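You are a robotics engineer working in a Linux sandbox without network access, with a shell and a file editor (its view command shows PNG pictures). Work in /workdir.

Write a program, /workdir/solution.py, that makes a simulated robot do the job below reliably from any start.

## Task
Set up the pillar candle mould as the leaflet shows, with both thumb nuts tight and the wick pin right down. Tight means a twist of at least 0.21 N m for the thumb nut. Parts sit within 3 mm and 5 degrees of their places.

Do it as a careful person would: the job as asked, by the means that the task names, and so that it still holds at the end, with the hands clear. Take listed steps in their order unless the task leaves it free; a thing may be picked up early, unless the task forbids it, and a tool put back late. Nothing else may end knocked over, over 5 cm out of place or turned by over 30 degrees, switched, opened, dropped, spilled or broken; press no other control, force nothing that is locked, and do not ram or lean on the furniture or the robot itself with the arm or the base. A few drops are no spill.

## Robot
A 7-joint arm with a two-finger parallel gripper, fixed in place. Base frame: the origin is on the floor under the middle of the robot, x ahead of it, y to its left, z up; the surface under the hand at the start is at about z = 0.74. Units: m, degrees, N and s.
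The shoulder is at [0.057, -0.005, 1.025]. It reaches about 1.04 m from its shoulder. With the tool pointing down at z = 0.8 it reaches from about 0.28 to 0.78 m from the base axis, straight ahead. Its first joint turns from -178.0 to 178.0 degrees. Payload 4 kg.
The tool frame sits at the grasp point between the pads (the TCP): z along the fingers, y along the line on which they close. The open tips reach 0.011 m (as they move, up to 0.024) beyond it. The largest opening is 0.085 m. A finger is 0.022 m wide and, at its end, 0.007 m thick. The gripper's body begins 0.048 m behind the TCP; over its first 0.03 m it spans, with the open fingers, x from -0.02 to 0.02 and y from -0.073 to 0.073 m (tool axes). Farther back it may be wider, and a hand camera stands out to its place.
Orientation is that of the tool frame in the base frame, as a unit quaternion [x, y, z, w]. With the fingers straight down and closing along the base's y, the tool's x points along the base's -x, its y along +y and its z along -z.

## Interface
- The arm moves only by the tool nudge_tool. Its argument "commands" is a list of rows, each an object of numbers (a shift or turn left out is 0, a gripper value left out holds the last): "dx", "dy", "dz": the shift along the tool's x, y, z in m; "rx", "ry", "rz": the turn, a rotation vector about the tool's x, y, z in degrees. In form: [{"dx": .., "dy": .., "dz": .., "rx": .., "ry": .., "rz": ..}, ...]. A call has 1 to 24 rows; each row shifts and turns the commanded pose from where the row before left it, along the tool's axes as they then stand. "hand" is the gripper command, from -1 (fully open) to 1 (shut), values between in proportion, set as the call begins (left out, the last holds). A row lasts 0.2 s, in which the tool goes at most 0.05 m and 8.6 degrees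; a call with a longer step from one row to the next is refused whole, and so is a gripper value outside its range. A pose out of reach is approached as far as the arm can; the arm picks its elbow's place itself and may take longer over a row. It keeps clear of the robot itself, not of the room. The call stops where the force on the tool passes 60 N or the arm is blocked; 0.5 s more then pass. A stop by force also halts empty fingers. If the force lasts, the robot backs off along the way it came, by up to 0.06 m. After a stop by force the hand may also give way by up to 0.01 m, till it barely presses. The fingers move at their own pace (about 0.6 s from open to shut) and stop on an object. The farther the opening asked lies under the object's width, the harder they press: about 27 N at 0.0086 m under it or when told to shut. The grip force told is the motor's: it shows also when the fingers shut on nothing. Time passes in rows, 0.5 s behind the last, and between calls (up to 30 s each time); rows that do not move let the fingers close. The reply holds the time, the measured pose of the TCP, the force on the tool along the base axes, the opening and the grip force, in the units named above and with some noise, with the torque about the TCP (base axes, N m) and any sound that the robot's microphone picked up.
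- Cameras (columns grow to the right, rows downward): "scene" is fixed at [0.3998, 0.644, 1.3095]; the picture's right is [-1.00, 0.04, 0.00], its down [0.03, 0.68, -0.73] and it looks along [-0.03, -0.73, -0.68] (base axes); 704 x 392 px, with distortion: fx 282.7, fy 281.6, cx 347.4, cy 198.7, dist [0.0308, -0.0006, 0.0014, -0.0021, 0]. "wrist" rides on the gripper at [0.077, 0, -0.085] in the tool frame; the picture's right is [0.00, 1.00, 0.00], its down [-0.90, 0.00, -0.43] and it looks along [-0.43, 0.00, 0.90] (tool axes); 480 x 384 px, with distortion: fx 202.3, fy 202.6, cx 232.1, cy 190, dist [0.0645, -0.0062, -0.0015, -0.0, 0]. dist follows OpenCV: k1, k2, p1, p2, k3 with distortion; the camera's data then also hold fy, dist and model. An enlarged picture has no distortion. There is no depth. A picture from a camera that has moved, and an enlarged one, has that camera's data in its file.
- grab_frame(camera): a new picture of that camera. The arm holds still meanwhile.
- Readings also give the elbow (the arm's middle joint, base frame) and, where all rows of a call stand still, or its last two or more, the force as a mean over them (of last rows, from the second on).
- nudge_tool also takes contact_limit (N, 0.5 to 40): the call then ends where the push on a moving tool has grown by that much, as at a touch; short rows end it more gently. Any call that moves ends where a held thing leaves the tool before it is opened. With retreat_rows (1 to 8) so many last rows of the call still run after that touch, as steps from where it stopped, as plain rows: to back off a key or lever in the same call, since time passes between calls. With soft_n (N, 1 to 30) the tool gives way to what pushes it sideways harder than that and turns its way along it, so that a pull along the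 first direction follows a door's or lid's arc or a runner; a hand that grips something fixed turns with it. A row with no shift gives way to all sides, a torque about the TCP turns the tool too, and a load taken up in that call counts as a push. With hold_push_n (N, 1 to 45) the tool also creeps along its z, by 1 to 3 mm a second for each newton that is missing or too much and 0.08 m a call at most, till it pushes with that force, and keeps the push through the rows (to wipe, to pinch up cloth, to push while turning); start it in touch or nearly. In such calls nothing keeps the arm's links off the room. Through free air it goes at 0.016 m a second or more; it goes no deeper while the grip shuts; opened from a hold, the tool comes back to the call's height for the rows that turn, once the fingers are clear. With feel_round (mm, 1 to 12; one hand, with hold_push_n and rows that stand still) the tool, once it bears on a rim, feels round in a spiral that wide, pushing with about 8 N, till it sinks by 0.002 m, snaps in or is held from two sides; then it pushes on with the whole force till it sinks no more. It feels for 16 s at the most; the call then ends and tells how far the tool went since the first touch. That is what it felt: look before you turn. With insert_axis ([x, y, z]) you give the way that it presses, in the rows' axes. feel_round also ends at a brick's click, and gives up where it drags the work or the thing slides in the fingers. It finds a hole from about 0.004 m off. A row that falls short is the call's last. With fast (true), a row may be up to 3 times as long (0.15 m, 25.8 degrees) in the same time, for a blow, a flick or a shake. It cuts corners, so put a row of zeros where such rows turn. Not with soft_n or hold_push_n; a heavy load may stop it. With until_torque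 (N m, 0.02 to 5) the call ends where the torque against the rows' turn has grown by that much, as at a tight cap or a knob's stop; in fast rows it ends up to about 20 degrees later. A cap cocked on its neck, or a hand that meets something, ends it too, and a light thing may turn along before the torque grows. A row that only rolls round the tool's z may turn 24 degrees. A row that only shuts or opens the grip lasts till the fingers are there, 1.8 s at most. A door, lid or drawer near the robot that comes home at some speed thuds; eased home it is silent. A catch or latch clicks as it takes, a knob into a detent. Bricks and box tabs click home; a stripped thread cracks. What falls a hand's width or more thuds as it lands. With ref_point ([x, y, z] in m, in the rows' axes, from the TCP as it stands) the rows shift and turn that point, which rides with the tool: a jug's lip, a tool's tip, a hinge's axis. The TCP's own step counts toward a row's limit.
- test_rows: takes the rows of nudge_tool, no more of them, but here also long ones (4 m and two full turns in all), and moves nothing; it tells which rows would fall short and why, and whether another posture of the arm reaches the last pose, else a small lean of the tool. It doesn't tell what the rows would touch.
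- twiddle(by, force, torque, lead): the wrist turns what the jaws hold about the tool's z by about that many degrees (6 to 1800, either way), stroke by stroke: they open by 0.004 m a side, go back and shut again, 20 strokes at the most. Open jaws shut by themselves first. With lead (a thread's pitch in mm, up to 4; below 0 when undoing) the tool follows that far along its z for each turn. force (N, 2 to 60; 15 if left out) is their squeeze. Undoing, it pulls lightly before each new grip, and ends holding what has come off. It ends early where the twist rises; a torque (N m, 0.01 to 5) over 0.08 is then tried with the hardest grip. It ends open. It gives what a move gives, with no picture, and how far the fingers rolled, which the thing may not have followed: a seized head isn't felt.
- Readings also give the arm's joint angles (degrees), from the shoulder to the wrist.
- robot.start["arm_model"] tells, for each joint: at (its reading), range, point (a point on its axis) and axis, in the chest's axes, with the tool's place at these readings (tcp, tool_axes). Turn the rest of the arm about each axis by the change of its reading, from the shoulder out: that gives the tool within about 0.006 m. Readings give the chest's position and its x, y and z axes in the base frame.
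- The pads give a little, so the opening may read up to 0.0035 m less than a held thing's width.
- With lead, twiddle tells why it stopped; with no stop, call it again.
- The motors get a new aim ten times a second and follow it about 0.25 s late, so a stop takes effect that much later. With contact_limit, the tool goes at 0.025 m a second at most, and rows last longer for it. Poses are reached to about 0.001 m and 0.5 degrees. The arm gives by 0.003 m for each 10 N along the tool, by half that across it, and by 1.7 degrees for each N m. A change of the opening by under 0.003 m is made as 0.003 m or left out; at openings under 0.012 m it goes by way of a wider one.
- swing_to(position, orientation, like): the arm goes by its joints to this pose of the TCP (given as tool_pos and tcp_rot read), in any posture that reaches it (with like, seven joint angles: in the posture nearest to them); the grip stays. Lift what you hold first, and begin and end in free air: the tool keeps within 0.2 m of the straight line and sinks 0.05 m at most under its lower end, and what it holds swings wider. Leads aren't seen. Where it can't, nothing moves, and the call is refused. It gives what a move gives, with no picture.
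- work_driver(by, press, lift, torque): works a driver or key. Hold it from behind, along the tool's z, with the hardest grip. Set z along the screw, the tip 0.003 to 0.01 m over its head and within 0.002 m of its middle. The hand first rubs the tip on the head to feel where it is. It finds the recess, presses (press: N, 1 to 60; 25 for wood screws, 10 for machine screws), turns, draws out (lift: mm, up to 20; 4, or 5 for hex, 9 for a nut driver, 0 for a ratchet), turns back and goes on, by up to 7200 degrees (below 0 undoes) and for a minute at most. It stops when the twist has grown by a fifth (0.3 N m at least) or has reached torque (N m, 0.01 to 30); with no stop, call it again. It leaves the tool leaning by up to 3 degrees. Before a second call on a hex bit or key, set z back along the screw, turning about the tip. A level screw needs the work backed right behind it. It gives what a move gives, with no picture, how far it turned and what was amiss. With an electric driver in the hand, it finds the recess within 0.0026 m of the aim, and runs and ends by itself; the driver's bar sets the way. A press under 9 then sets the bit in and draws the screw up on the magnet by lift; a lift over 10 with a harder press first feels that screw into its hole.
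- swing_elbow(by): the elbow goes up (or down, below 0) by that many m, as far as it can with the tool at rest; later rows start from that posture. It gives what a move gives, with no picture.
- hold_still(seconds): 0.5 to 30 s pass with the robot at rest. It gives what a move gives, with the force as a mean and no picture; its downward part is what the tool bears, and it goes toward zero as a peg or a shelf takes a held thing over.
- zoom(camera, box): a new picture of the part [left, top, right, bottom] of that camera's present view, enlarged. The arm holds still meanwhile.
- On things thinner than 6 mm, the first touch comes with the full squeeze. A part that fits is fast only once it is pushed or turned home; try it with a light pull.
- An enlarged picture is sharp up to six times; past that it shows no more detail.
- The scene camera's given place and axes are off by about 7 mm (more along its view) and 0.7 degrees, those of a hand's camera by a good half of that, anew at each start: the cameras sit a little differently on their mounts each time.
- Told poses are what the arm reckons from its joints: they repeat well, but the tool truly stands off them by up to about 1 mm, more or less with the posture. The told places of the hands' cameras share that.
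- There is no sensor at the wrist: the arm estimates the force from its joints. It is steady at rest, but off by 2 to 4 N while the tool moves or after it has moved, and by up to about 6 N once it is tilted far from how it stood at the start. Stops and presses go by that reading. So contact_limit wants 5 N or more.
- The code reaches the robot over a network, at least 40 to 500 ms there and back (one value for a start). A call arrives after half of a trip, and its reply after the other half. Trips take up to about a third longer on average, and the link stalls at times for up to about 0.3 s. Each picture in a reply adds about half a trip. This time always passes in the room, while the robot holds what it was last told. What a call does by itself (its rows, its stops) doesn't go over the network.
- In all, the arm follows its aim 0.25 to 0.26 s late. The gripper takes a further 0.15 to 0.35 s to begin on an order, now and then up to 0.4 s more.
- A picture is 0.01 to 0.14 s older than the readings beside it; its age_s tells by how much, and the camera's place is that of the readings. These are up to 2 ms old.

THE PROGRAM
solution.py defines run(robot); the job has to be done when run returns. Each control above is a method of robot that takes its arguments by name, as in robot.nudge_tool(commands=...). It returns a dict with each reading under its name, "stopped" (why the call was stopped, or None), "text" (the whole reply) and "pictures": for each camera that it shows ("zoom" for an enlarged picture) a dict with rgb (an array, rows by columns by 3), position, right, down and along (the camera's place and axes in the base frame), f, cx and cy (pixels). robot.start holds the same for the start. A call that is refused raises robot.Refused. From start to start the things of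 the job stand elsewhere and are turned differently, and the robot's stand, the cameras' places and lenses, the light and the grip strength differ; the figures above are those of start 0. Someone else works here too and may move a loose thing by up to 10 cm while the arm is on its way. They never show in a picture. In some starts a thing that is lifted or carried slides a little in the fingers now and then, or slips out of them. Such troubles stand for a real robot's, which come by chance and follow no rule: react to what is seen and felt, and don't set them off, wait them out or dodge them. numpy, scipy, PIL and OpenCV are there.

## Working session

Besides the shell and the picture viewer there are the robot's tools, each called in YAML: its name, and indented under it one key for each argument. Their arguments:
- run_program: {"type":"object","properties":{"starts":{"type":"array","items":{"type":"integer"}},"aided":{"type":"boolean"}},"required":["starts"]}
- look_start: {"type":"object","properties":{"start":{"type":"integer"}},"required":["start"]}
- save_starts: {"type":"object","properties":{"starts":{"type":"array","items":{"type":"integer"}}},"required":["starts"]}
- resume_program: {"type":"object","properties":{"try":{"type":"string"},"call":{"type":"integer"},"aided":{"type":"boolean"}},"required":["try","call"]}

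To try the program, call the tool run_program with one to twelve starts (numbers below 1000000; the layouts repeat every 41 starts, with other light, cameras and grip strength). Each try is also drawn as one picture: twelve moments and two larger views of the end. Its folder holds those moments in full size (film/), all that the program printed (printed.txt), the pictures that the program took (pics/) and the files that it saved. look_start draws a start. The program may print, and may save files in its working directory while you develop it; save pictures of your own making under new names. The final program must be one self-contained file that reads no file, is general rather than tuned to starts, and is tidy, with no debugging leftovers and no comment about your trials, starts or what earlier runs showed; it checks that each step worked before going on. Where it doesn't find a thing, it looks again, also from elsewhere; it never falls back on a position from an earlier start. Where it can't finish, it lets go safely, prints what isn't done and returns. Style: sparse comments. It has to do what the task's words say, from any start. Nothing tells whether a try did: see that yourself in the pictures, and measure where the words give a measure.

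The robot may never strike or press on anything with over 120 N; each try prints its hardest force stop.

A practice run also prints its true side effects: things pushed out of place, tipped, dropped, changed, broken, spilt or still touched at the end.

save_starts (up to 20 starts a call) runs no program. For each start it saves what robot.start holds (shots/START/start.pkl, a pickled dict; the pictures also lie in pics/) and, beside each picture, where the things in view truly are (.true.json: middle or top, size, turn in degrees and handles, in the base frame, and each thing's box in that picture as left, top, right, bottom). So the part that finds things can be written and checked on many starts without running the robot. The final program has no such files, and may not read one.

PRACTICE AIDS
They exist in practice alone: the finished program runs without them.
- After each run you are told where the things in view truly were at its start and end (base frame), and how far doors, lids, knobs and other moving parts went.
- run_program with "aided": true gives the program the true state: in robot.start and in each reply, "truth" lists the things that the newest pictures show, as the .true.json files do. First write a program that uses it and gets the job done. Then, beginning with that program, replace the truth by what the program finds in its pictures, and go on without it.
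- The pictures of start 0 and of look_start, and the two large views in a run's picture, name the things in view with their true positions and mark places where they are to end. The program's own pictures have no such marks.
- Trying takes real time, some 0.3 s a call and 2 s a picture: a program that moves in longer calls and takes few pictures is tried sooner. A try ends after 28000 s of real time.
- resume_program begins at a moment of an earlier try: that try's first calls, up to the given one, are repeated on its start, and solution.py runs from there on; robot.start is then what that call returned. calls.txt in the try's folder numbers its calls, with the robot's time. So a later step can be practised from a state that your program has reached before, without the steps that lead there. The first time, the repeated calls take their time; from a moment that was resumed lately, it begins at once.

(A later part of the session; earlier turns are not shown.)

```bash
cd /workdir; head -c 29000 src/70_job.py
```

```text
# Where each part goes, in the foot's axes (a nut: where its thread starts), in the leaflet's order.
SEATS = {
    PLUG: [shift(z=0.016)],
    HALF: [turn('z', a) @ shift(x=-0.0002, z=0.020) for a in (0, 180)],
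    CLIP: [turn('z', a) @ shift(y=0.0402, z=0.016) for a in (0, 180)],
    COLLAR: [shift(z=0.0928)],
    BRIDGE: [shift(z=0.1137)],
    NUT: [shift(x=x, z=0.133) for x in (-0.06, 0.06)],
    PIN: [shift(z=0.0263)],
}
# How far over its seat a part first meets the work, and which fitted part it has to be lined up with.
ENTRY = {PLUG: 0.0105, HALF: 0.080, CLIP: 0.084, COLLAR: 0.0072, BRIDGE: 0.0263, NUT: 0.007, PIN: 0.1094}
GUIDE = {CLIP: HALF, COLLAR: HALF, PIN: BRIDGE}
# Spans for a held part that has sunk or swung between the pads.
SUNK, SWUNG = (0, 0.6, 4, 0.7, 1.2, 1.5), (7, 0.5, 10, 1, 20, 1)
PROBES = (0, 0), (1.1, 0), (-1.1, 0), (0, 1.4), (0, -1.4)
BRIDGE_TOP = 0.1257
BLOCK_DEPTH = 0.0333
PITCH = 1.25
TORQUES = 0.29, 0.29, 0.25, 0.225
SLACK = 0.0018
# How far from the shoulder these seats may lie: the hand has to stand upright over them, or nearly.
SEAT_REACH = {NUT: 0.698, CLIP: 0.708}


def overreach(foot):
    return max(norm((foot @ seat)[:2, 3] - SHOULDER[:2]) - limit for shape, limit in SEAT_REACH.items() for seat in SEATS[shape])


def lift_of(shape, pose):
    """How far a part has to go straight up before it is free."""
    if not standing(pose):
        return 0.01
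    if pose[2, 3] > TABLE + 0.012:
        return ENTRY[shape] + 0.003
    return BLOCK_DEPTH + 0.005 if shape is PIN else 0.01


class Job:
    def __init__(self, robot):
        self.robot, self.arm, self.bench = robot, Arm(robot), Bench()
        self.eyes = Eyes(robot, self.arm, self.bench)
        self.foot = self.bench.foot
        self.finishing = {PLUG: self.press, HALF: self.square, CLIP: self.square, NUT: self.tighten, PIN: self.press}

    # Taking and leaving

    def clear_grasp(self, thing, grasp):
        """The tool's pose for a grasp, if that is still clear after the part has been measured anew."""
        if access_cost(thing.shape, thing.pose, grasp, self.bench.cloud(thing), 0, -0.7) == np.inf:
            raise Setback(f'the way to the {thing.shape.name} is not clear')
        return thing.pose @ grasp.tool

    def reach_for(self, thing, grasp, level=None):
        """Brings the open fingers round a part, looking on the way whether it is still there."""
        arm, eyes = self.arm, self.eyes
        arm.rise()
        arm.grip(grasp.open)
        arm.travel(pulled_in(arm.aloft(thing.pose @ grasp.tool)))
        views = eyes.glance(thing, (6, 6, 0, 0, 0, 6))
        tool = self.clear_grasp(thing, grasp)
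        hover = (level or thing.skin()[:, 2].max()) + 0.008 - arm.bottom(tool)
        arm.move(*[T for T in arm.ascent(tool)[::-1] if T[2, 3] > tool[2, 3] + hover], pulled_in(raised(tool, hover)))
        eyes.glance(thing, (3, 3, 0, 0, 0, 3), views)
        tool = self.clear_grasp(thing, grasp)
        arm.move(pulled_in(raised(tool, hover - 0.005)))
        arm.move(raised(tool, 0.0008), step=0.003, contact_limit=8)
        note('down', arm.pose[:3, 3] - tool[:3, 3], arm.force)  #DEV
        if norm(arm.pose[:3, 3] - tool[:3, 3]) > 0.003:
            raise Setback(f'the fingers did not get round the {thing.shape.name}')

    def take_hold(self, thing, grasp, level=None):
        arm = self.arm
        self.reach_for(thing, grasp, level)
        arm.grasp = copy.copy(grasp)
        arm.grip(0)
        note('grip', arm.opening, arm.force)  #DEV
        if abs(arm.opening - grasp.width) > 0.0045:
            thing.lost = True
            arm.release()
            raise Setback(f'the fingers missed the {thing.shape.name}')
        arm.held, arm.grasp.tool, thing.fallen = thing, inv(thing.pose) @ arm.pose, False

    def measure_hold(self, *spans):
        """Finds how the part lies in the fingers, and tells if it could.

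        One picture tells depth poorly, so a freer fit counts only where it is clearly better.
        """
        arm, thing = self.arm, self.arm.held
        views = [self.eyes.look(thing.skin(), 0.012)]
        first, *freer = (self.eyes.fit_held(span, views) for span in spans or (SUNK, SWUNG))
        best = max([first] + [fit for fit in freer if fit.rated(first) > first.quality + 0.1], key=lambda fit: fit.rated(first))
        if best.quality < MATCH:
            fits = [self.eyes.fit_held(span, views) for span in ((4, 3, 4, 3, 4, 20), (12, 1, 16, 0, 40, 0), (8, 3, 10, 10, 25, 12))]
            best = max([best] + [fit for fit in fits if fit.rated(first) > best.quality + 0.1], key=lambda fit: fit.rated(first))
        if best.quality > 0.42:
            thing.pose, arm.grasp.tool = best.pose, inv(best.pose) @ arm.pose
        return best.quality > 0.42

    def pick(self, thing, plan):
        arm = self.arm
        grasp, thing.pose, _ = plan
        thing.failed_grips.append(thing.pose @ grasp.tool)
        self.take_hold(thing, grasp)
        sway = 4 if lean(thing.pose) > 3 else 2 if thing.shape is PIN else 0
        if self.eyes.sight(thing, arm.pose) >= IN_VIEW and not self.measure_hold((2, 2, 0, sway, sway, 4)):
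            thing.lost = True
            arm.release()
            raise Setback(f'the {thing.shape.name} is not gripped as planned')
        arm.move(raised(arm.aim, lift_of(thing.shape, thing.pose)), step=0.01)
        thing.failed_grips.clear()

    def places(self, thing, upright):
        """Clear poses to leave a part in, standing or lying."""
        shape = thing.shape
        if upright and shape is PIN:
            return twins(PIN, self.bench.loose(BLOCK)[0].pose @ IN_BLOCK)
        rests = [np.eye(4)] if upright else [T for rest, _ in shape.rests if lean(rest) > 45 for T in twins(shape, rest)]
        return [shift(*spot, TABLE) @ turn('z', a) @ rest
                for spot in self.bench.free_spots(thing) for a in range(0, 360, 30) for rest in rests]

    def plan_move(self, thing, pose, goals):
        lifts = [lift_of(thing.shape, T) for T in [pose] + goals[:1]]
        plan = functools.partial(plan_transfer, thing.shape, pose, goals, self.bench.cloud(thing), lifts)
        return goals and (thing.failed_grips and plan(thing.failed_grips) or plan([]))

    def choose_place(self, thing):
        """Where to leave the held part: upright if that can be done, and so that the next move can be made from there."""
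        shape, cloud = thing.shape, self.bench.cloud(thing)
        for upright in (True, False):
            options = [(access_cost(shape, T, self.arm.grasp, cloud, lift_of(shape, T), 0.5), T) for T in self.places(thing, upright)]
            poses = [T for cost, T in sorted(options, key=lambda option: option[0]) if cost < np.inf]
            onward = self.seat_poses(shape) if upright else self.places(thing, True)
            if poses:
                return next((T for T in poses[:12] if self.plan_move(thing, T, onward)), poses[0])
        raise Trouble(f'there is no room to set the {shape.name} down')

    def set_down(self):
        arm, thing = self.arm, self.arm.held
        arm.rise()
        pose = self.choose_place(thing)
        lift = lift_of(thing.shape, pose)
        arm.travel(pulled_in(raised(pose, lift + 0.025) @ arm.grasp.tool))
        known = self.measure_hold()
        if known and thing.shape is PIN and standing(pose):
            block = self.bench.loose(BLOCK)[0]
            self.eyes.glance(block, (4, 4, 0, 0, 0, 4))
            pose[:2, 3] = block.pose[:2, 3]
            if not self.push_home(pose, BLOCK_DEPTH):
                raise Setback('the pin does not go into its block')
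        else:
            arm.move(raised(pose, 0.008 if known else 0.03) @ arm.grasp.tool)
            arm.move(raised(pose, -0.004 if known else -0.015) @ arm.grasp.tool, step=0.002, contact_limit=6)
            note('set down', inv(pose) @ thing.pose, arm.force)  #DEV
        arm.release()
        thing.pose, thing.lost = pose, not known
        arm.move(pulled_in(raised(arm.aim, 0.03)), step=0.01)
        arm.rise()

    def move_aside(self, things):
        """Takes the first of the things that can be gripped to a clear place, and stands it up if it has fallen."""
        for thing in things:
            if thing.shape in (FOOT, BLOCK) or thing.seat is not None or thing.shape is PIN and standing(thing.pose):
                continue
            for upright in (True,) if standing(thing.pose) else (True, False):
                plan = thing.moves < 8 and self.plan_move(thing, thing.pose, self.places(thing, upright))
                if plan:
                    thing.moves += 1
                    self.pick(thing, plan)
                    self.set_down()
                    return
        raise Trouble(f'the {things[0].shape.name} cannot be gripped where it is')

    def plan_slide(self):
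        """The least shift of the foot that brings all seats within reach, and the things in its way."""
        foot = self.foot
        others = [(t, t.skin()) for t in self.bench.known(foot) + [self.bench.leaflet] if t.seat is None]
        options = []
        for dx, dy, a in itertools.product(np.arange(-0.12, 0.02, 0.004), np.arange(-0.04, 0.041, 0.01), range(-20, 21, 5)):
            way = apply(turn('z', azimuth(foot.pose[:3, 3])), np.array([dx, dy, 0]))
            goal = shift(*way) @ foot.pose @ turn('z', a)
            if overreach(goal) < -0.005:
                options.append((norm(way) + abs(a) * MM + (norm(way) > 0.042), goal))
        best = np.inf, None, None
        for cost, goal in sorted(options, key=lambda option: option[0]):
            if cost < best[0]:
                blocking = [t for t, skin in others if gap([(FOOT, goal)], skin) < 0.008]
                cost += sum(np.inf if t.shape in (BLOCK, PIN, LEAFLET) else 0.03 for t in blocking)
                best = min(best, (cost, goal, blocking), key=lambda option: option[0])
        if best[1] is None:
            raise Trouble('the foot is out of reach and there is no room to slide it')
        note('slide foot', best[1][:3, 3] - foot.pose[:3, 3], heading(inv(foot.pose) @ best[1]), [t.shape.name for t in best[2]])  #DEV
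        return best[1:]

    def bring_foot_in(self):
        arm, foot = self.arm, self.foot
        goal, blocking = self.plan_slide()
        if blocking:
            self.move_aside(blocking)
            return
        studs = foot.skin()[foot.skin()[:, 2] > TABLE + 0.03]
        self.take_hold(foot, plan_touch(FOOT, foot.pose, grasps(FOOT), np.vstack([self.bench.cloud(foot), studs])), TABLE + 0.026)
        way = goal[:3, 3] - foot.pose[:3, 3]
        arm.move(shift(*way / (norm(way) + MM) * 0.002) @ goal @ inv(foot.pose) @ arm.pose, step=0.002, contact_limit=30)
        arm.move(arm.pose)
        arm.release()
        foot.pose = shift(*foot.pose[:2, 3], TABLE) @ turn('z', heading(foot.pose))
        arm.rise()
        self.eyes.inspect(foot, (6, 6, 0, 0, 0, 4))

    # Fitting

    def free_seats(self, shape):
        return [S for S in SEATS[shape]
                if not any(apart(S, t.seat) < 0.01 and (shape is not HALF or angle_between(S, t.seat) < 90)
                           for t in self.bench.fitted(shape))]

    def target(self, shape, seat):
        """A seat's pose, shifted to meet the parts that guide to it as they really stand."""
        goal = self.foot.pose @ seat
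        mouth = raised(goal, ENTRY[shape])[:3, 3]
        offsets = [apply(t.pose @ inv(self.foot.pose @ t.seat), mouth) - mouth
                   for t in self.bench.fitted(GUIDE.get(shape, FOOT))]
        return shift(*np.mean(offsets, 0)[:2]) @ goal if offsets else goal

    def measure_work(self, shape):
        self.eyes.glance(self.foot, (4, 4, 0, 0, 0, 2))
        guides = self.bench.fitted(GUIDE.get(shape, FOOT))
        if guides:
            points = np.vstack([t.skin() for t in guides])
            views = [self.eyes.look(points[points[:, 2] > points[:, 2].max() - 0.012])]
            for guide in guides:
                guide.pose = self.foot.pose @ guide.seat
            for guide in guides:
                fit = self.eyes.fit(guide, (1.5, 1.5, 0, 0, 0, 2), views)
                if fit.quality > MATCH:
                    guide.pose = fit.pose

    def push_home(self, goal, height):
        """Lowers the held part into its seat from a height, trying a little to each side where it catches."""
        arm, shape = self.arm, self.arm.held.shape
        mouth = height
        for x, y in PROBES:
            tool = goal @ shift(x * MM, y * MM) @ arm.grasp.tool
            arm.move(raised(tool, height + 0.003), step=0.004)
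            for force in (7, 16):
                arm.move(raised(tool, -0.003), step=0.002, contact_limit=force)
                height = arm.pose[2, 3] - tool[2, 3]
                note('in', x, y, force, inv(goal)[:3, :3] @ (arm.pose[:3, 3] - tool[:3, 3]), arm.force)  #DEV
                if height < 0.0018 or height > mouth - 0.004 or shape is PLUG:
                    break
            if height < (0.0045 if shape is CLIP else 0.0033):
                return True
            arm.move(raised(tool, height + 0.003), step=0.004)
        return False

    def lower_half(self, goal):
        """Takes a half down beside the plug and the other half, then in."""
        aside = goal @ shift(x=0.0027) @ self.arm.grasp.tool
        self.arm.move(raised(aside, ENTRY[HALF] + 0.003))
        return not self.arm.move(raised(aside, 0.013), step=0.004, contact_limit=8) and self.push_home(goal, 0.006)

    def insert(self, thing, seat):
        arm, shape = self.arm, thing.shape
        for _ in range(2):
            if not self.measure_hold():
                return False
            self.measure_work(shape)
            if access_cost(shape, self.foot.pose @ seat, arm.grasp, self.bench.cloud(thing), ENTRY[shape] + 0.003, 0) == np.inf:
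                return False
            over = raised(self.target(shape, seat), ENTRY[shape] + 0.009) @ arm.grasp.tool
            arm.move(*[T for T in arm.ascent(over)[::-1] if T[2, 3] < arm.aim[2, 3] + 0.005], pulled_in(over))
            if not self.measure_hold():
                return False
            goal = self.target(shape, seat)
            if self.lower_half(goal) if shape is HALF else self.push_home(goal, ENTRY[shape]):
                return True
            arm.move(raised(arm.aim, over[2, 3] - 0.006 - arm.aim[2, 3]), step=0.004)
            arm.rise()
        return False

    def check_seat(self, thing, seat):
        """Looks whether a part that was let go sits in its place."""
        thing.pose = self.foot.pose @ seat
        thing.seat = seat
        self.eyes.inspect(thing, (3, 3, 3 if thing.shape in (PLUG, PIN, NUT) else 0, 0, 0, 4))
        note('seated', thing.shape.name, inv(self.foot.pose @ seat) @ thing.pose)  #DEV
        if apart(thing.pose, self.foot.pose @ seat) > 0.004:
            thing.seat = None
            raise Setback(f'the {thing.shape.name} is not in its seat')

    def seat_poses(self, shape):
        return [T for S in self.free_seats(shape) for T in twins(shape, self.foot.pose @ S)]

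    def fetch(self, shape):
        """Picks up a part so that it can be fitted, or else makes that easier."""
        things = sorted(self.bench.loose(shape), key=lambda t: (standing(t.pose), -apart(t.pose, shift(*SHOULDER))))
        for thing in things if standing(things[0].pose) else ():
            plan = self.plan_move(thing, thing.pose, self.seat_poses(shape))
            if plan:
                self.pick(thing, plan)
                return
        self.move_aside(things[:1 + standing(things[0].pose)] + self.bench.neighbours(things[0]))

    def fit_held(self):
        arm, thing, shape = self.arm, self.arm.held, self.arm.held.shape
        _, goal = best_access(shape, self.seat_poses(shape), arm.grasp, self.bench.cloud(thing), ENTRY[shape] + 0.003, spare=0.6)
        if goal is None:
            self.set_down()
            return
        seat = inv(self.foot.pose) @ goal
        arm.travel(pulled_in(arm.aloft(goal @ arm.grasp.tool)))
        if not self.insert(thing, seat):
            self.set_down()
            raise Setback(f'the {shape.name} does not go into its seat')
        if shape is NUT and lean(arm.pose) < 2:
            arm.held, thing.seat = None, seat
            return
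        arm.release()
        arm.move(pulled_in(raised(arm.aim, 0.04)), step=0.01)
        self.check_seat(thing, seat)

    # Finishing a fitted part

    def press(self, thing):
        """Presses on the top of the plug or the pin with the fingertips, which also tells how high it stands."""
        arm, shape = self.arm, thing.shape
        top = np.array([0, 0, shape.levels[-1]])
        home = self.foot.pose @ thing.seat
        home[:2, 3] = apply(thing.pose, top)[:2]
        opening = 0.02 if shape is PLUG else 0.0
        tool = home @ plan_touch(shape, home, [Grasp(top, 0, tilt, opening, 0, 0) for tilt in (0, -8, 8, -16, 16)],
                                 self.bench.cloud(thing)).tool
        arm.travel(raised(tool, 0.016))
        arm.grip(opening)
        arm.move(raised(tool, 0.008))
        for options in ({'contact_limit': 25}, {'contact_limit': 40}, {'hold_push_n': 45}):
            if 'contact_limit' in options:
                arm.move(raised(tool, -0.016), step=0.001, **options)
            else:
                arm.follow([arm.aim] * 12, **options)
            proud = arm.pose[2, 3] - tool[2, 3]
            note('pressed', proud * 1000, arm.force)  #DEV
            arm.move(raised(tool, max(proud, 0) + 0.002), step=0.004)
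            if proud < -0.0004:
                break
        arm.move(raised(tool, 0.016))
        if proud > 0.001:
            raise Setback(f'the {shape.name} is not right down')

    def misfit(self, thing):
        """Looks from above how far a fitted part is shifted or turned, as a share of what is allowed."""
        thing.pose = self.foot.pose @ thing.seat
        self.eyes.inspect(thing, (3, 3, 0, 0, 0, 7))
        error = inv(self.foot.pose @ thing.seat) @ thing.pose
        note('misfit', thing.shape.name, error)  #DEV
        return max(norm(error[:2, 3]) / 0.003, abs(heading(error)) / 5)

    def view_work(self):
        side = np.clip(roll(self.arm.pose), -130, 130)
        self.arm.travel(self.eyes.vantage(self.foot.pose[:3, 3], side, 0.18))
        self.eyes.measure(self.foot, (4, 4, 0, 0, 0, 2))

    def square(self, thing):
        """Sets a half or a clip right in its place, where it has some play."""
        arm = self.arm
        for limit in (0.45, 0.6, 0.9):
            self.view_work()
            if self.misfit(thing) < limit:
                return
            grasp = plan_touch(thing.shape, thing.pose, grasps(thing.shape), self.bench.cloud(thing))
            self.take_hold(thing, grasp)
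            goal = self.foot.pose @ thing.seat @ grasp.tool
            arm.move(raised(goal, arm.pose[2, 3] - goal[2, 3]), step=0.001, contact_limit=10)
            arm.release()
            thing.pose = self.foot.pose @ thing.seat
        self.view_work()
        if self.misfit(thing) > 1:
            print(f'A {thing.shape.name} stays askew.')

    def slack(self, nut):
        """How far a nut stands over the bridge."""
        return nut.pose[2, 3] - self.foot.pose[2, 3] - BRIDGE_TOP

    def twiddle(self, nut, **options):
        arm = self.arm
        if apart(arm.pose, nut.pose) > 0.003 or arm.pose[2, 3] > nut.pose[2, 3] + 0.033 or lean(arm.pose) > 2:
            self.reach_for(nut, plan_touch(NUT, nut.pose, grasps(NUT)[:1], self.bench.cloud(nut)))
        reply = arm.call('twiddle', lead=PITCH, **options)
        nut.pose = raised(nut.pose, -min(reply['fingers rolled'] / 360 * PITCH * MM, self.slack(nut)))
        self.eyes.measure(nut, (2, 2, 5, 0, 0, 0))
        note('twiddle', options, reply['stopped'], reply['fingers rolled'], reply['strokes'], 'slack', self.slack(nut) * 1000, arm.pose[:3, 3] - nut.pose[:3, 3])  #DEV
        return reply

    def run_down(self, nut):
        """Spins a nut down to just over the bridge, which would rock on the collar if one side were pressed."""
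        left = (nut.seat[2, 3] - BRIDGE_TOP) / MM / PITCH * 360
        for _ in range(8):
            reply = self.twiddle(nut, by=min(1800, left, max(60, (self.slack(nut) / MM + 1) / PITCH * 360)))
            left -= reply['fingers rolled']
            if left < 30 or reply['stopped'] or self.slack(nut) < 0:
                if self.slack(nut) < SLACK:
                    return
                left = (self.slack(nut) / MM - 0.8) / PITCH * 360
        raise Trouble('a thumb nut does not run down its stud')

    def tighten(self, nut):
        for torque in TORQUES:
            if 'torque asked for' in (self.twiddle(nut, by=720, torque=torque)['stopped'] or ''):
                break
        else:
            raise Trouble('a thumb nut does not get tight')
        if self.slack(nut) > SLACK + 0.0007:
            raise Trouble('a thumb nut is stuck short of the bridge')

    # The whole

    def next_step(self):
        """Does the next thing that is due; tells if there was one."""
        bench = self.bench
        high_nuts = [t for t in bench.fitted(NUT) if not t.finished and self.slack(t) > SLACK]
        if bench.ground is None:
            self.eyes.survey()
        elif any(t.lost for t in bench.things):
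            self.eyes.find_lost()
        elif overreach(self.foot.pose) > 0 and not bench.fitted() and not self.arm.held:
            self.bring_foot_in()
        elif high_nuts:
            self.run_down(high_nuts[0])
        else:
            return self.follow_leaflet()
        return True

    def follow_leaflet(self):
        held = self.arm.held
        for shape in SEATS:
            due = [t for t in self.bench.fitted(shape) if shape in self.finishing and not t.finished]
            if held and held.shape is shape:
                self.fit_held()
            elif held and (due or self.bench.loose(shape)):
                self.set_down()
            elif self.bench.loose(shape):
                self.fetch(shape)
            elif due:
                thing = min(due, key=lambda t: apart(t.pose, self.arm.pose))
                self.finishing[shape](thing)
                thing.finished = True
            else:
                continue
            return True
        return False

    def assemble(self):
        setbacks = []
        for _ in range(120):
            checkpoint(self)  #DEV
            try:
                if not self.next_step():
                    return
            except Setback as setback:
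                note('SETBACK', setback)  #DEV
                setbacks.append(str(setback))
                if setbacks.count(setbacks[-1]) > 6:
                    raise Trouble(setback) from None
                print(f'Trying again: {setback}.')
        raise Trouble('the steps make no headway')

    def undone(self):
        """The parts that are not fitted or not finished."""
        return [t.shape.name for t in self.bench.things
                if t.shape in SEATS and (t.seat is None or t.lost or t.shape in self.finishing and not t.finished)]

    def withdraw(self):
        """Leaves what the hand holds on the table and takes the hand clear."""
        for _ in range(3):
            try:
                if self.arm.held:
                    self.set_down()
                self.arm.rise(0.06)
                return
            except (Setback, Trouble) as reason:
                print(f'While withdrawing: {reason}.')


def run(robot):
    job = Job(robot)
    restore(job)  #DEV
    try:
        job.assemble()
        print('The mould is set up.')
    except Trouble as trouble:
        print(f'Stopped: {trouble}. Not done: {", ".join(job.undone())}.')
    job.withdraw()
```

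```bash
cd /workdir; cat dev/nn.sh dev/x_slip.py dev/hooks.py dev/wrap.py dev/ed.py; ls runs | tail -12
```

```text
#!/bin/bash
# nn.sh RUN a b : notes without matches
grep -v " match \|checkpoint" /workdir/runs/$1/notes.txt | awk -v a=$2 -v b=$3 '{n=substr($1,2)+0; if(n>=a&&n<=b)print}' | sed 's/foot_top.*//; s/-0\.0\b/0/g; s/\b0\.0\b/0/g' | cut -c1-125


_follow, _pick = Arm.follow, Job.pick
_slip = dict(left=None, done=set(), rng=None)
def _pick2(self, thing, plan):
    if _slip['rng'] is None:
        _slip['rng'] = np.random.default_rng(int(abs(self.eyes.lens['f']) * 1e3) + SEED)
    _slip['left'] = None
    _pick(self, thing, plan)
    i = self.bench.things.index(thing)
    if i not in _slip['done'] and not STATE:
        _slip['done'].add(i)
        if _slip['rng'].random() < ODDS.get(thing.shape.name, 0):
            _slip['left'] = _slip['rng'].uniform(0.03, 0.24)
def _follow2(self, poses, **options):
    if self.held and _slip['left'] is not None and not options:
        last = self.aim
        for k, T in enumerate(poses):
            _slip['left'] -= norm(T[:3, 3] - last[:3, 3]); last = T
            if _slip['left'] < 0:
                _slip['left'] = None
                if k: _follow(self, poses[:k])
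                thing = self.held
                self.robot.nudge_tool(commands=[self.row(T) for T in poses[k:k + 3]], hand=float(max(-1, 1 - 2 * (self.opening + 0.012) / FULL_OPENING)))
                self.grip(0)
                self.aim, self.samples = self.pose.copy(), 1
                thing.pose = poses[min(k + 1, len(poses) - 1)] @ inv(self.grasp.tool)
                thing.lost, self.held = True, None
                note('INJECTED', thing.shape.name, thing.pose)
                raise Setback(f'injected slip of the {thing.shape.name}')
    return _follow(self, poses, **options)
Arm.follow, Job.pick = _follow2, _pick2
SEED = 2
ODDS = dict(plug=0.5, half=0.6, clip=0.35, collar=0.6, bridge=0.5, nut=0.3, pin=1.0)
STATE=None
import warnings; warnings.simplefilter("ignore")
def _fmt(v):
    if isinstance(v,np.ndarray):
        if v.shape==(4,4):
            r=Rotation.from_matrix(v[:3,:3]).as_euler('xyz',degrees=True)
            return '<%.1f %.1f %.1f|%.1f %.1f %.1f>'%(*(v[:3,3]*1000),*r)
        if abs(v).max()<0.2 and v.shape==(3,): return '[%.1f %.1f %.1f]mm'%tuple(v*1000)
        return '['+' '.join('%.1f'%a for a in v.ravel())+']'
    if isinstance(v,(float,np.floating)): return '%.3g'%v
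    return str(v)
def _calls(): return len(REC.log)-1+(STATE[0] if STATE else 0) if 'REC' in globals() else 0
def note(*a): print('#%d'%_calls(),*[_fmt(v) for v in a],file=open(globals().get('OUT','')+'notes.txt','a'),flush=True)
_shown=[0]
_TN=dict(foot=('mould foot',(0,0,70)),plug=('mould plug',(0,0,11)),half=('mould half',(13.9,0,40)),clip=('mould clip',(0,0,30)),collar=('pouring collar',(0,0,10.5)),bridge=('mould bridge',(0,0,11)),nut=('thumb nut',(0,0,8.5)),pin=('wick pin',(0,0,64.3)),block=('pin block',(0,0,20)))
def show(fit,tag):
    import os
    d=inv(fit.pivot)@fit.pose@inv(fit.guess)@fit.pivot
    _shown[0]+=1
    err=''
    tr=REC.log[-1][2].get('truth') if 'REC' in globals() and not isinstance(REC.log[-1][2],str) else None
    if tr and fit.shape.name in _TN:
        name,c=_TN[fit.shape.name]; c=apply(fit.pose,np.array(c)*MM)
        tr=[t for t in (tr['things'] if isinstance(tr,dict) else tr) if t['name']==name]
        if tr:
            t=min(tr,key=lambda t:norm(np.array(t['centre'])-c)); e=(c-np.array(t['centre']))@fit.pivot[:3,:3]*1000
            err='err[%.1f %.1f %.1f]'%tuple(e)+''.join(' %s=%s'%(k,v) for k,v in t.items() if k not in('name','centre','size','yaw','box','handles'))
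    note('o%d'%_shown[0],tag,fit.shape.name,'q%.2f n%d'%(fit.quality,fit.count),'d',d,err)
    ims=[]
    for v in fit.views[:6]:
        im=v.image[:,:,::-1].astype(np.uint8).copy()
        P,_=visible_edges(fit.shape,fit.pose,v,fit.others)
        for u in v.project(apply(fit.pose,P)): cv2.circle(im,tuple(int(round(a*16)) for a in u),12,(0,255,0),-1,cv2.LINE_AA,4)
        cv2.putText(im,'%s %s q%.2f'%(tag,fit.shape.name,fit.quality),(3,378),0,0.5,(255,255,0),1)
        ims.append(cv2.resize(im,(480,384)))
    cv2.imwrite(globals().get('OUT','')+'o%03d.jpg'%_shown[0],np.hstack(ims),[1,92])
import pickle as _pk, io as _io
def _shapes(): return {s.name:s for s in (FOOT,PLUG,HALF,CLIP,COLLAR,BRIDGE,NUT,PIN,BLOCK)}
def checkpoint(job):
    b=job.bench; a=job.arm
    st=dict(things=[{k:v for k,v in vars(t).items() if k!='shape'} for t in b.things],
        bench={k:v for k,v in vars(b).items() if k not in('things','foot','leaflet')},leaflet=b.leaflet.pose,
        job={k:v for k,v in vars(job).items() if k not in('robot','arm','bench','eyes','foot','finishing')},
        camera=job.eyes.camera,lens={k:v for k,v in job.eyes.lens.items() if k!='rgb'},aim=a.aim,
        held=b.things.index(a.held) if a.held else None,grasp=vars(a.grasp) if a.grasp else None)
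    _pk.dump(st,open('state%03d.pkl'%_calls(),'wb'))
    note('== checkpoint')
def restore(job):
    if not STATE: return False
    import base64
    st=_pk.loads(base64.b64decode(STATE[1])); b=job.bench; a=job.arm
    for t,d in zip(b.things,st['things']): vars(t).update(d)
    vars(b).update(st['bench']); b.leaflet.pose=st['leaflet']; vars(job).update(st['job'])
    job.eyes.camera=st['camera']; a.aim=st['aim']
    if st['grasp']: a.grasp=Grasp.__new__(Grasp); vars(a.grasp).update(st['grasp'])
    if st['held'] is not None: a.held=b.things[st['held']]
    return True




# ---- development recorder
import pickle as _pk
class _Rec:
    def __init__(s, robot):
        s._r=robot; s.start=robot.start; s.Refused=robot.Refused; s.log=[('start',{},s._strip(robot.start))]
    def _strip(s,rep):
        r=dict(rep); r['pictures']={k:{a:b for a,b in p.items() if a!='rgb'} for k,p in rep.get('pictures',{}).items()}
        for k in('scene','wrist'): r.pop(k,None)
        return r
    def __getattr__(s,name):
        def f(**kw):
            try: rep=getattr(s._r,name)(**kw)
            except s.Refused as e:
                s.log.append((name,kw,str(e))); raise
            s.log.append((name,kw,s._strip(rep))); return rep
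        return f
_run=run
def run(robot):
    if STATE:
        import base64
        robot.start.setdefault('pictures',{})
        robot.start['pictures']['wrist']=dict(_pk.loads(base64.b64decode(STATE[1]))['lens'],rgb=np.zeros((384,480,3),np.uint8))
    rec=_Rec(robot)
    globals()['REC']=rec
    try: _run(rec)
    finally: _pk.dump(rec.log,open('log.pkl','wb'))
def sub(f,a,b,cnt=1):
    f='/workdir/'+f; s=open(f).read(); assert s.count(a)>=1,(f,a[:70]); assert cnt==0 or s.count(a)==1,('many',f,a[:70]); open(f,'w').write(s.replace(a,b))
def cut(f,a,b,new=''):
    f='/workdir/'+f; s=open(f).read(); i=s.index(a); j=s.index(b,i) if b else len(s); open(f,'w').write(s[:i]+new+s[j:])
G,P,V,L,B,A,E,J=('src/'+n+'.py' for n in('10_geom','20_parts','30_vision','50_plan','55_bench','58_arm','60_eyes','70_job'))
021_start19
021_start8
022_start16
022_start18
022_start19
022_start8
023_start18
024_start16
025_start12
025_start14
025_start19
025_start7
```

```bash
cd /workdir; dev/nn.sh 025_start12 55 200 | cut -c1-200 | head -90
```

```text
#57 o22 see half q0.79 n262 d <0.4 0.5 0|0 0 0.4> err[-0.1 0.3 0] tilt=0 
#59 o23 see half q0.72 n292 d <0.2 0.2 0|0 0 -0.2> err[0.2 0.5 0] tilt=0 
#59 o24 own half q0.73 n554 d <0 0.1 -0.6|0 0 0.1> err[-0.1 0.4 -0.6] tilt=0 
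#59 o25 rival half q0.14 n435 d <4.0 -6.8 -0.2|0 0 -6.5> err[4.3 -7.1 -0.2] tilt=0 
#61 down [0.3 0.1 0.6]mm [-0.3 -1.2 1.6]
#62 grip 0.0056 [-0.2 -1.4 2.0]
#63 o26 held half q0.82 n222 d <0.3 0.6 0|0 0 1.0> err[1.0 -0.5 0] tilt=0 
#67 INJECTED half <593.9 287.0 898.0|0 -0.1 -73.8>
#67 SETBACK injected slip of the half
#69 o27 see half q0.19 n231 d <4.7 5.1 0|0 0 2.6> err[78.7 68.7 184.0] tilt=90 
#69 o28 freer half q0.20 n232 d <4.3 5.5 -1.9|0 0 -1.2> err[78.4 69.1 182.2] tilt=90 
#78 o29 found half q0.82 n1196 d <-0.5 0.4 -0.9|-0.8 0 -1.0> err[-0.4 0.7 -1.0] tilt=90 
#80 o30 see half q0.81 n340 d <0.4 -0.2 0|0 0 -0.2> err[0.9 -0.9 0.3] tilt=90 
#80 plan half inf
#80 plan half 0.625
#84 o31 see half q0.79 n286 d <-0.7 0.4 0|0 0 0.2> err[0.1 -0.5 0.3] tilt=90 
#86 o32 see half q0.68 n343 d <0 0 0|0 0 0> err[0.2 -0.5 0.3] tilt=90 
#86 o33 freer half q0.73 n343 d <0.2 0 -0.6|0 0 -0.1> err[0.4 -0.5 -0.3] tilt=90 
#86 o34 own half q0.76 n629 d <0.2 0 -0.6|0 0 0> err[0.3 -0.5 -0.2] tilt=90 
#86 o35 rival half q0.31 n564 d <-4.9 -0.5 -0.4|0 0 -0.2> err[-4.8 -0.9 -0.7] tilt=90 
#88 down [-0.1 -0.1 1.5]mm [-0.6 -0.1 2.5]
#89 grip 0.0515 [-0.8 -1.8 3.8]
#90 o36 held half q0.68 n219 d <-2.2 -0.1 0|0.2 2.0 0> err[-1.4 0 1.7] tilt=93 
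#92 plan half 6.15
#93 SETBACK the half slipped out of the fingers
#95 o37 see half q0.14 n268 d <-4.8 6.3 0|0 0 -5.1> err[-193.5 21.5 133.6] tilt=0 
#95 o38 freer half q0.17 n273 d <-4.4 6.2 -1.0|0 0 -6.0> err[-193.1 21.4 132.7] tilt=0 
#104 o39 found half q0.68 n700 d <-1.0 2.4 -0.2|0.3 0 2.3> err[-0.5 -2.1 -0.3] tilt=90 
#106 o40 see half q0.69 n335 d <0 1.0 0|0 0 0.2> err[-0.6 -1.1 0.1] tilt=90 
#106 o41 freer half q0.83 n335 d <-0.3 1.5 -1.8|0 0 0.1> err[-0.9 -0.6 -1.7] tilt=90 
#106 plan half inf
#106 plan half 0.625
#109 o42 see half q0.83 n290 d <0.1 0 0|0 0 0.1> err[-0.7 -0.6 0.1] tilt=90 
#111 o43 see half q0.70 n357 d <-0.5 -0.2 0|0 0 -0.1> err[-1.3 -0.7 0.1] tilt=90 
#111 o44 freer half q0.80 n357 d <-0.2 -0.2 -0.7|0 0 0> err[-0.9 -0.8 -0.6] tilt=90 
#111 o45 own half q0.72 n647 d <0.1 -0.1 -0.8|0 0 0> err[-0.7 -0.6 -0.7] tilt=90 
#111 o46 rival half q0.27 n602 d <-4.3 -0.4 -0.3|0 0 0> err[-5.0 -1.0 -0.6] tilt=90 
#113 down [-0.2 0.4 0.5]mm [-0.9 0.1 1.9]
#114 grip 0.0525 [-0.8 0 1.6]
#115 o47 held half q0.84 n230 d <-0.1 -0.1 0|0.1 -1.0 0> err[1.6 0.1 -0.1] tilt=89 
#117 plan half 6.15
#119 o48 held half q0.62 n229 d <0 0 1.6|-0.1 -1.4 -0.1> err[1.0 -0.5 1.2] tilt=86 
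#119 o49 held half q0.85 n224 d <0.1 0 1.0|0.1 -4.0 0> err[1.0 -0.4 0.6] tilt=86 
#121 stopped stopped in row 7: the force on the tool changed by as much a [-0.5 -0.3 1.6]
#121 set down <-0.5 0.5 -0.1|-0.1 0 0> [-0.5 -0.3 1.6]
#124 plan half 6.15
#128 o50 see half q0.81 n333 d <1.0 0.3 0|0 0 0.3> err[0.6 -0.5 -0.1] tilt=90 
#130 o51 see half q0.59 n319 d <0.8 0 0|0 0 -0.1> err[1.4 -0.4 -0.1] tilt=90 
#130 o52 freer half q0.71 n320 d <-0.1 0.2 -0.8|0 0 0> err[0.5 -0.2 -0.9] tilt=90 
#130 o53 own half q0.69 n651 d <-0.4 0.1 -0.9|0 0 0> err[0.2 -0.3 -1.0] tilt=90 
#130 o54 rival half q0.19 n564 d <6.2 -0.3 -1.0|0 0 -0.2> err[6.8 -0.8 -1.3] tilt=90 
#132 down [-0.3 0.2 0.6]mm [-0.6 1.1 3.9]
#133 grip 0.0525 [-0.1 0.6 3.6]
#134 o55 held half q0.77 n257 d <0.4 -0.1 0|0 -0.8 0.2> err[0.7 0.2 0.1] tilt=90 
#136 plan half 0
#137 stopped stopped in row 22: the held thing left the tool; the command [-1.1 -1.3 -0.8]
#137 SETBACK the arm was stopped on its way: stopped in row 22: the held thing left the tool; the commanded pose is now the m
#137 plan half 0
#138 SETBACK the half slipped out of the fingers
#140 o56 see half q0.11 n210 d <-1.7 -3.1 0|0 0 3.0> err[-97.0 112.7 47.1] tilt=101 
#140 o57 freer half q0.11 n199 d <-2.3 -3.1 0.2|0 0 7.8> err[-97.6 112.7 47.3] tilt=101 
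#149 o58 found half q0.73 n764 d <0.1 0.1 -0.5|0.1 -0.1 0> err[4.0 1.7 -22.2] tilt=101 
#151 o59 see half q0.40 n315 d <-0.8 -1.3 0|0 0 0> err[3.1 0.4 -6.9] tilt=101 
#151 o60 freer half q0.48 n289 d <-0.5 -1.0 -2.5|0 0 0> err[3.4 0.7 -9.4] tilt=101 
#151 o61 freer half q0.52 n245 d <-0.5 0.4 -8.7|3.6 2.4 0.8> err[3.4 2.1 -15.7] tilt=101 
```

```bash
cd /workdir; dev/nn.sh 025_start12 151 420 | grep -v " own \| rival " | cut -c1-150 | head -150
```

```text
#151 o59 see half q0.40 n315 d <-0.8 -1.3 0|0 0 0> err[3.1 0.4 -6.9] tilt=101 
#151 o60 freer half q0.48 n289 d <-0.5 -1.0 -2.5|0 0 0> err[3.4 0.7 -9.4] tilt=101 
#151 o61 freer half q0.52 n245 d <-0.5 0.4 -8.7|3.6 2.4 0.8> err[3.4 2.1 -15.7] tilt=101 
#205 o62 found half q0.74 n1474 d <0.2 0.2 -0.7|-0.4 0.2 -0.3> err[-0.2 -0.2 -0.3] tilt=101 
#207 o63 see half q0.66 n344 d <0.3 -0.4 0|0 0 0.6> err[0.4 -0.2 -0.3] tilt=101 
#207 o64 freer half q0.66 n344 d <0 -0.9 -1.3|0 0 0.6> err[0.1 -0.7 -1.5] tilt=101 
#207 plan half inf
#207 plan half 1.76
#210 o65 see half q0.87 n297 d <0.1 0.2 0|0 0 -0.2> err[0.5 0 -0.3] tilt=101 
#212 o66 see half q0.79 n358 d <-0.1 -0.1 0|0 0 0> err[0.4 -0.1 -0.3] tilt=101 
#214 down [0.1 0.7 0.8]mm [-0.1 -1.8 1.8]
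#215 grip 0.0525 [-0.2 -1.7 2.1]
#216 o67 held half q0.84 n230 d <0.3 -0.4 0|0.4 0.8 -0.2> err[1.4 0.3 0.2] tilt=101 
#218 stopped stopped in row 2: the held thing left the tool; the commande [0 -0.3 -1.7]
#218 plan half 6.15
#219 SETBACK the half slipped out of the fingers
#221 o68 see half q0.08 n338 d <5.8 -3.3 0|0 0 -0.8> err[-39.6 -156.9 20.1] tilt=104 
#221 o69 freer half q0.08 n340 d <3.9 2.5 0.3|0 0 1.5> err[-41.5 -151.1 20.4] tilt=104 
#230 o70 found half q0.89 n788 d <-0.1 0 -0.2|-0.3 0 0.1> err[0 0.9 -0.8] tilt=104 
#232 o71 see half q0.87 n335 d <-0.2 0 0|0 0 -0.1> err[-0.3 -0.9 -0.8] tilt=104 
#232 plan half inf
#232 plan half 2.24
#235 o72 see half q0.78 n338 d <0.3 0.5 0|0 0 0.1> err[0 -0.4 -0.8] tilt=104 
#237 o73 see half q0.79 n324 d <-0.6 0.3 0|0 0 0> err[-0.6 -0.1 -0.8] tilt=104 
#239 down [0.4 0.5 0.5]mm [-1.0 0.2 1.7]
#240 grip 0.0521 [-1.1 -0.2 2.3]
#241 o74 held half q0.89 n229 d <0.1 0.2 0|0.1 -2.1 0.3> err[0.6 0 0.8] tilt=105 
#243 plan half 6.15
#245 o75 held half q0.86 n229 d <0 0 0.1|0 0 0> err[0.2 -0.5 0.9] tilt=90 
#245 o76 held half q0.85 n230 d <0 0 0.2|0 0 0> err[0.1 -0.5 0.9] tilt=90 
#247 stopped stopped in row 6: the force on the tool changed by as much a [-1.5 -0.6 1.3]
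#247 set down <-0.6 0.7 -0.7|0.1 -0.2 0> [-1.5 -0.6 1.3]
#250 plan half 6.15
#254 o77 see half q0.84 n303 d <0.5 -1.2 0|0 0 0.1> err[1.1 -1.0 -0.1] tilt=90 
#256 o78 see half q0.12 n319 d <1.2 -1.1 0|0 0 1.8> err[76.4 25.8 -0.1] tilt=90 
#256 o79 freer half q0.11 n322 d <1.6 2.1 -1.2|0 0 -0.4> err[76.7 29.0 -1.3] tilt=90 
#256 SETBACK the half is not where it was
#258 o82 see half q0.10 n336 d <6.5 -1.8 0|0 0 6.6> err[81.6 25.1 -0.1] tilt=90 
#258 o83 freer half q0.10 n332 d <6.6 -6.3 -0.3|0 0 7.1> err[81.7 20.6 -0.4] tilt=90 
#267 o84 found half q0.80 n1462 d <0.1 0.5 -0.2|0.7 0 -1.3> err[0.2 0.9 -0.3] tilt=90 
#269 o85 see half q0.68 n339 d <0.4 -0.4 0|0 0 -0.1> err[0.5 0.5 0.2] tilt=90 
#269 o86 freer half q0.82 n339 d <0.3 -0.2 -1.7|0 0 -0.1> err[0.4 0.8 -1.4] tilt=90 
#269 plan half 5.63
#272 o87 see half q0.72 n259 d <0.4 -0.4 0|0 0 0> err[0.8 0.3 0.2] tilt=90 
#272 o88 freer half q0.82 n260 d <-0.2 -0.5 -0.9|0 0 0> err[0.2 0.2 -0.7] tilt=90 
#274 o89 see half q0.48 n302 d <2.1 -0.1 0|0 0 0.4> err[3.0 0.2 0.2] tilt=90 
#274 o90 freer half q0.69 n303 d <-0.6 -0.7 -1.4|0 0 0.4> err[0.2 -0.4 -1.2] tilt=90 
#276 down [0.5 1.0 0.7]mm [-0.8 1.7 2.9]
#277 grip 0.0521 [-0.8 1.5 3.3]
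#278 o93 held half q0.66 n232 d <0.4 0.2 0|-1.3 -2.1 -1.3> err[0.4 0.8 -0.3] tilt=90 
#280 plan half 0
#283 o94 held half q0.72 n233 d <0 -0.1 0.3|-0.1 -0.1 0.1> err[-1.0 0.9 0.4] tilt=3 
#283 o95 held half q0.81 n225 d <1.5 -0.5 1.0|0.9 1.9 -0.5> err[0.5 0.4 0.9] tilt=3 
#285 stopped stopped in row 6: the force on the tool changed by as much a [-1.1 -1.6 2.9]
#285 set down <-0.7 0 0.1|0.2 0 -0.2> [-1.1 -1.6 2.9]
#288 plan half 0
#291 o96 see half q0.87 n241 d <-3.5 -2.2 0|0 0 0.5> err[-0.7 0.2 0] tilt=0 
#293 o97 see half q0.84 n209 d <-0.1 -0.6 0|0 0 -0.1> err[-0.8 -0.4 0] tilt=0 
#295 down [-0.1 -0.4 1.0]mm [-1.7 0 1.8]
#296 grip 0.0056 [-1.2 0 2.0]
#297 o98 held half q0.80 n164 d <0.2 -0.6 0|0 0 -1.1> err[1.6 0.8 0] tilt=0 
#301 o99 held half q0.88 n164 d <0 0 -0.1|0.1 0.2 0.1> err[0.9 -1.0 0] tilt=0 
#301 o100 held half q0.90 n163 d <-0.3 0 0.4|0.1 0.2 0> err[0.6 -0.9 0.5] tilt=0 
#302 o101 see foot q0.86 n398 d <-0.2 -0.1 0|0 0 -0.1> err[0.7 -0.7 0] tilt=0 
#304 o102 held half q0.83 n165 d <0 0 0|0 0 0> err[1.1 -0.2 -0.4] tilt=0 
#304 o103 held half q0.85 n164 d <-0.3 0 0.4|0 0 -0.1> err[0.9 -0.1 0] tilt=0 
#308 in 0 0 7 [0.3 0.1 0.1]mm [-1.0 -0.2 6.3]
#311 o104 see half q0.77 n178 d <0.6 0.3 0|0 0 0> err[-0.3 -0.1 0] tilt=0 
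#311 seated half <0.6 0.3 0|0 0 0>
#311 plan half 1.38
#315 o105 see half q0.78 n244 d <-0.9 0.2 0|0 0 0.1> err[-0.8 -0.2 0] tilt=0 
#317 o106 see half q0.84 n204 d <0.5 -0.3 0|0 0 -0.1> err[-0.3 -0.6 0] tilt=0 
#319 down [0.5 -0.5 0.9]mm [-0.7 -0.5 3.3]
#320 grip 0.0056 [-1.1 -0.5 2.6]
#321 o107 held half q0.79 n165 d <0.3 -1.2 0|0 0 -0.5> err[0.3 -0.1 0] tilt=0 
#325 o108 held half q0.80 n168 d <0 0 -0.1|0 0.3 0.1> err[0.5 1.0 0.4] tilt=0 
#325 o109 held half q0.82 n165 d <-0.4 0.1 0.5|-0.1 0.3 0> err[0.1 1.1 0.9] tilt=0 
#326 o110 see foot q0.90 n348 d <0.6 0.9 0|0 0 -0.5> err[1.3 0.2 0] tilt=0 
#328 o111 held half q0.77 n167 d <0 0 0.1|0.1 -0.1 0> err[0.4 0.8 0.3] tilt=0 
#328 o112 held half q0.59 n166 d <0.1 0 4.5|-0.3 -2.0 -0.3> err[-0.3 1.0 4.2] tilt=0 
#332 in 0 0 7 [0.2 -0.1 0]mm [-2.2 -0.4 5.3]
#335 o113 see half q0.89 n133 d <-0.1 0.2 0|0 0 0> err[-1.0 0.4 0] tilt=0 
#335 seated half <-0.1 0.2 0|0 0 0>
#337 o114 see foot q0.91 n260 d <-0.5 -0.5 0|0 0 0.3> err[0.8 -0.3 0] tilt=0 
#338 o115 see half q0.84 n168 d <1.1 0.1 0|0 0 0.1> err[0.3 0 0] tilt=0 
#338 misfit half <1.1 0.1 0|0 0 0.1>
#340 o116 see foot q0.92 n262 d <-0.2 0 0|0 0 0.1> err[0.7 -0.3 0] tilt=0 
#341 o117 see half q0.93 n162 d <-0.4 -0.1 0|0 0 -0.3> err[-0.7 0.7 0] tilt=0 
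#341 misfit half <-0.4 0 0|0 0 -0.3>
#341 plan clip 2.96
#344 o118 see clip q0.86 n110 d <-0.6 0.2 0|0 0 -0.2> err[-0.4 0.3 0] tilt=0 
#346 o119 see clip q0.78 n120 d <0.1 0.3 0|0 0 -0.1> err[-0.4 0.6 0] tilt=0 
#348 down [-0.2 0.3 0.4]mm [-0.7 -0.5 2.3]
#349 grip 0.0182 [-0.4 0.9 0.9]
#350 o120 held clip q0.72 n90 d <0 0.1 0|0 0 0.6> err[0.6 -0.3 0] tilt=0 
#353 o121 held clip q0.72 n92 d <0 -0.1 1.2|0.1 0.2 -0.1> err[1.1 -0.3 0.4] tilt=0 
#353 o122 held clip q0.73 n93 d <-1.7 -0.1 3.1|0.2 1.2 -0.1> err[-0.3 -0.3 2.3] tilt=0 
#354 o123 see foot q0.81 n370 d <-0.7 -0.7 0|0 0 -0.2> err[0 -0.9 0] tilt=0 
#355 o124 see half q0.83 n118 d <-0.4 -0.4 0|0 0 -0.3> err[0 1.0 0] tilt=0 
#355 o125 see half q0.87 n117 d <1.2 0.2 0|0 0 0> err[-0.4 -0.6 0] tilt=0 
#357 o126 held clip q0.66 n92 d <0 -0.1 -0.5|-0.2 0.2 -0.2> err[0.7 -0.8 0] tilt=0 
#357 o127 held clip q0.67 n92 d <-1.3 0 1.4|0 0.7 -0.1> err[-0.4 -0.7 1.9] tilt=0 
#359 stopped stopped in row 6: the force on the tool changed by as much a [-1.3 1.3 2.5]
#359 in 0 0 7 [-0.1 0.6 84.0]mm [-1.3 1.3 2.5]
#362 stopped stopped in row 6: the force on the tool changed by as much a [-0.6 -0.1 1.3]
#362 in 1.1 0 7 [-0.3 0.3 83.9]mm [-0.6 -0.1 1.3]
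#366 in -1.1 0 7 [-0.2 0.2 0]mm [-2.9 1.7 7.9]
#369 o128 see clip q0.76 n98 d <-1.6 -0.1 0|0 0 0.3> err[0.1 0.6 0] tilt=0 
#369 seated clip <-1.6 -0.1 0|0 0 0.3>
#369 plan clip 4.77
#373 o129 see clip q0.88 n113 d <-0.4 0.1 0|0 0 -0.5> err[0.4 0.9 0] tilt=0 
#375 o130 see clip q0.76 n122 d <0 0.2 0|0 0 -0.1> err[0.4 1.1 0] tilt=0 
#377 down [-0.1 0 0.5]mm [-1.1 0 1.1]
#378 grip 0.0182 [-1.0 0 1.0]
#379 o131 held clip q0.79 n89 d <-0.1 -0.1 0|0 0 -0.7> err[1.0 0.3 0] tilt=1 
#383 o132 held clip q0.80 n90 d <0 0.1 0.3|0 -0.1 0> err[0.6 0.8 0.5] tilt=0 
#383 o133 held clip q0.81 n91 d <-1.4 0.1 1.5|-0.1 0.7 0> err[-0.5 0.8 1.8] tilt=0 
#384 o134 see foot q0.83 n386 d <0.7 1.5 0|0 0 0.4> err[0.7 0.5 0] tilt=0 
#385 o135 see half q0.83 n133 d <-0.8 0 0|0 0 0.3> err[-1.0 0.1 0] tilt=0 
#385 o136 see half q0.88 n140 d <0.8 0.1 0|0 0 -0.1> err[-0.1 0.8 0] tilt=0 
#387 o137 held clip q0.75 n91 d <0 0 -0.5|0.1 0.3 0.1> err[0.2 0.9 -0.5] tilt=0 
#387 o138 held clip q0.78 n91 d <-1.3 0 1.0|0 0.8 0.1> err[-0.9 0.9 1.1] tilt=0 
#390 stopped stopped in row 21: the force on the tool changed by as much  [-2.0 -1.1 2.9]
#390 in 0 0 7 [0.2 0.1 0.1]mm [-2.0 -1.1 2.9]
#393 o139 see clip q0.76 n103 d <0.8 0 0|0 0 -0.6> err[0.8 -0.1 0] tilt=0 
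#393 seated clip <0.8 0 0|0 0 -0.6>
#395 o140 see foot q0.88 n258 d <-0.4 -0.8 0|0 0 -0.1> err[0.3 -0.3 0] tilt=0 
#396 o141 see clip q0.79 n70 d <0.7 0.6 0|0 0 -0.7> err[0.4 -0.3 0] tilt=0 
#396 misfit clip <0.7 0.6 0|0 0 -0.7>
#398 o142 see foot q0.86 n271 d <0.3 -0.1 0|0 0 -0.1> err[0.5 -0.4 0] tilt=0 
#400 o143 see clip q0.81 n95 d <-1.1 0.2 0|0 0 0.9> err[-0.2 0.4 0] tilt=0 
#400 misfit clip <-1.1 0.2 0|0 0 0.9>
#400 plan collar 4.16
#403 o144 see collar q0.76 n332 d <0 1.0 0|0 0 0> err[0.5 0.8 0.5] tilt=0 
#405 o145 see collar q0.48 n333 d <0.4 -0.1 0|0 0 0> err[0.8 0.6 0.5] tilt=0 
#405 o146 freer collar q0.78 n333 d <0 -0.1 -0.9|0 0 0> err[0.4 0.7 -0.4] tilt=0 
#407 down [0.3 -0.5 1.2]mm [-0.5 0.5 2.5]
#408 grip 0.0568 [-0.6 0.4 2.1]
#409 o147 held collar q0.71 n291 d <0.4 -0.3 0|0 0 -2.5> err[0.8 -0.9 0.5] tilt=0 
#413 INJECTED collar <619.3 190.5 898.0|0 0 -33.4>
#413 SETBACK injected slip of the collar
#415 o148 see collar q0.23 n304 d <-1.0 -2.5 0|0 0 0> 
#415 o149 freer collar q0.23 n310 d <-4.3 1.1 -0.5|0 0 0> 
```

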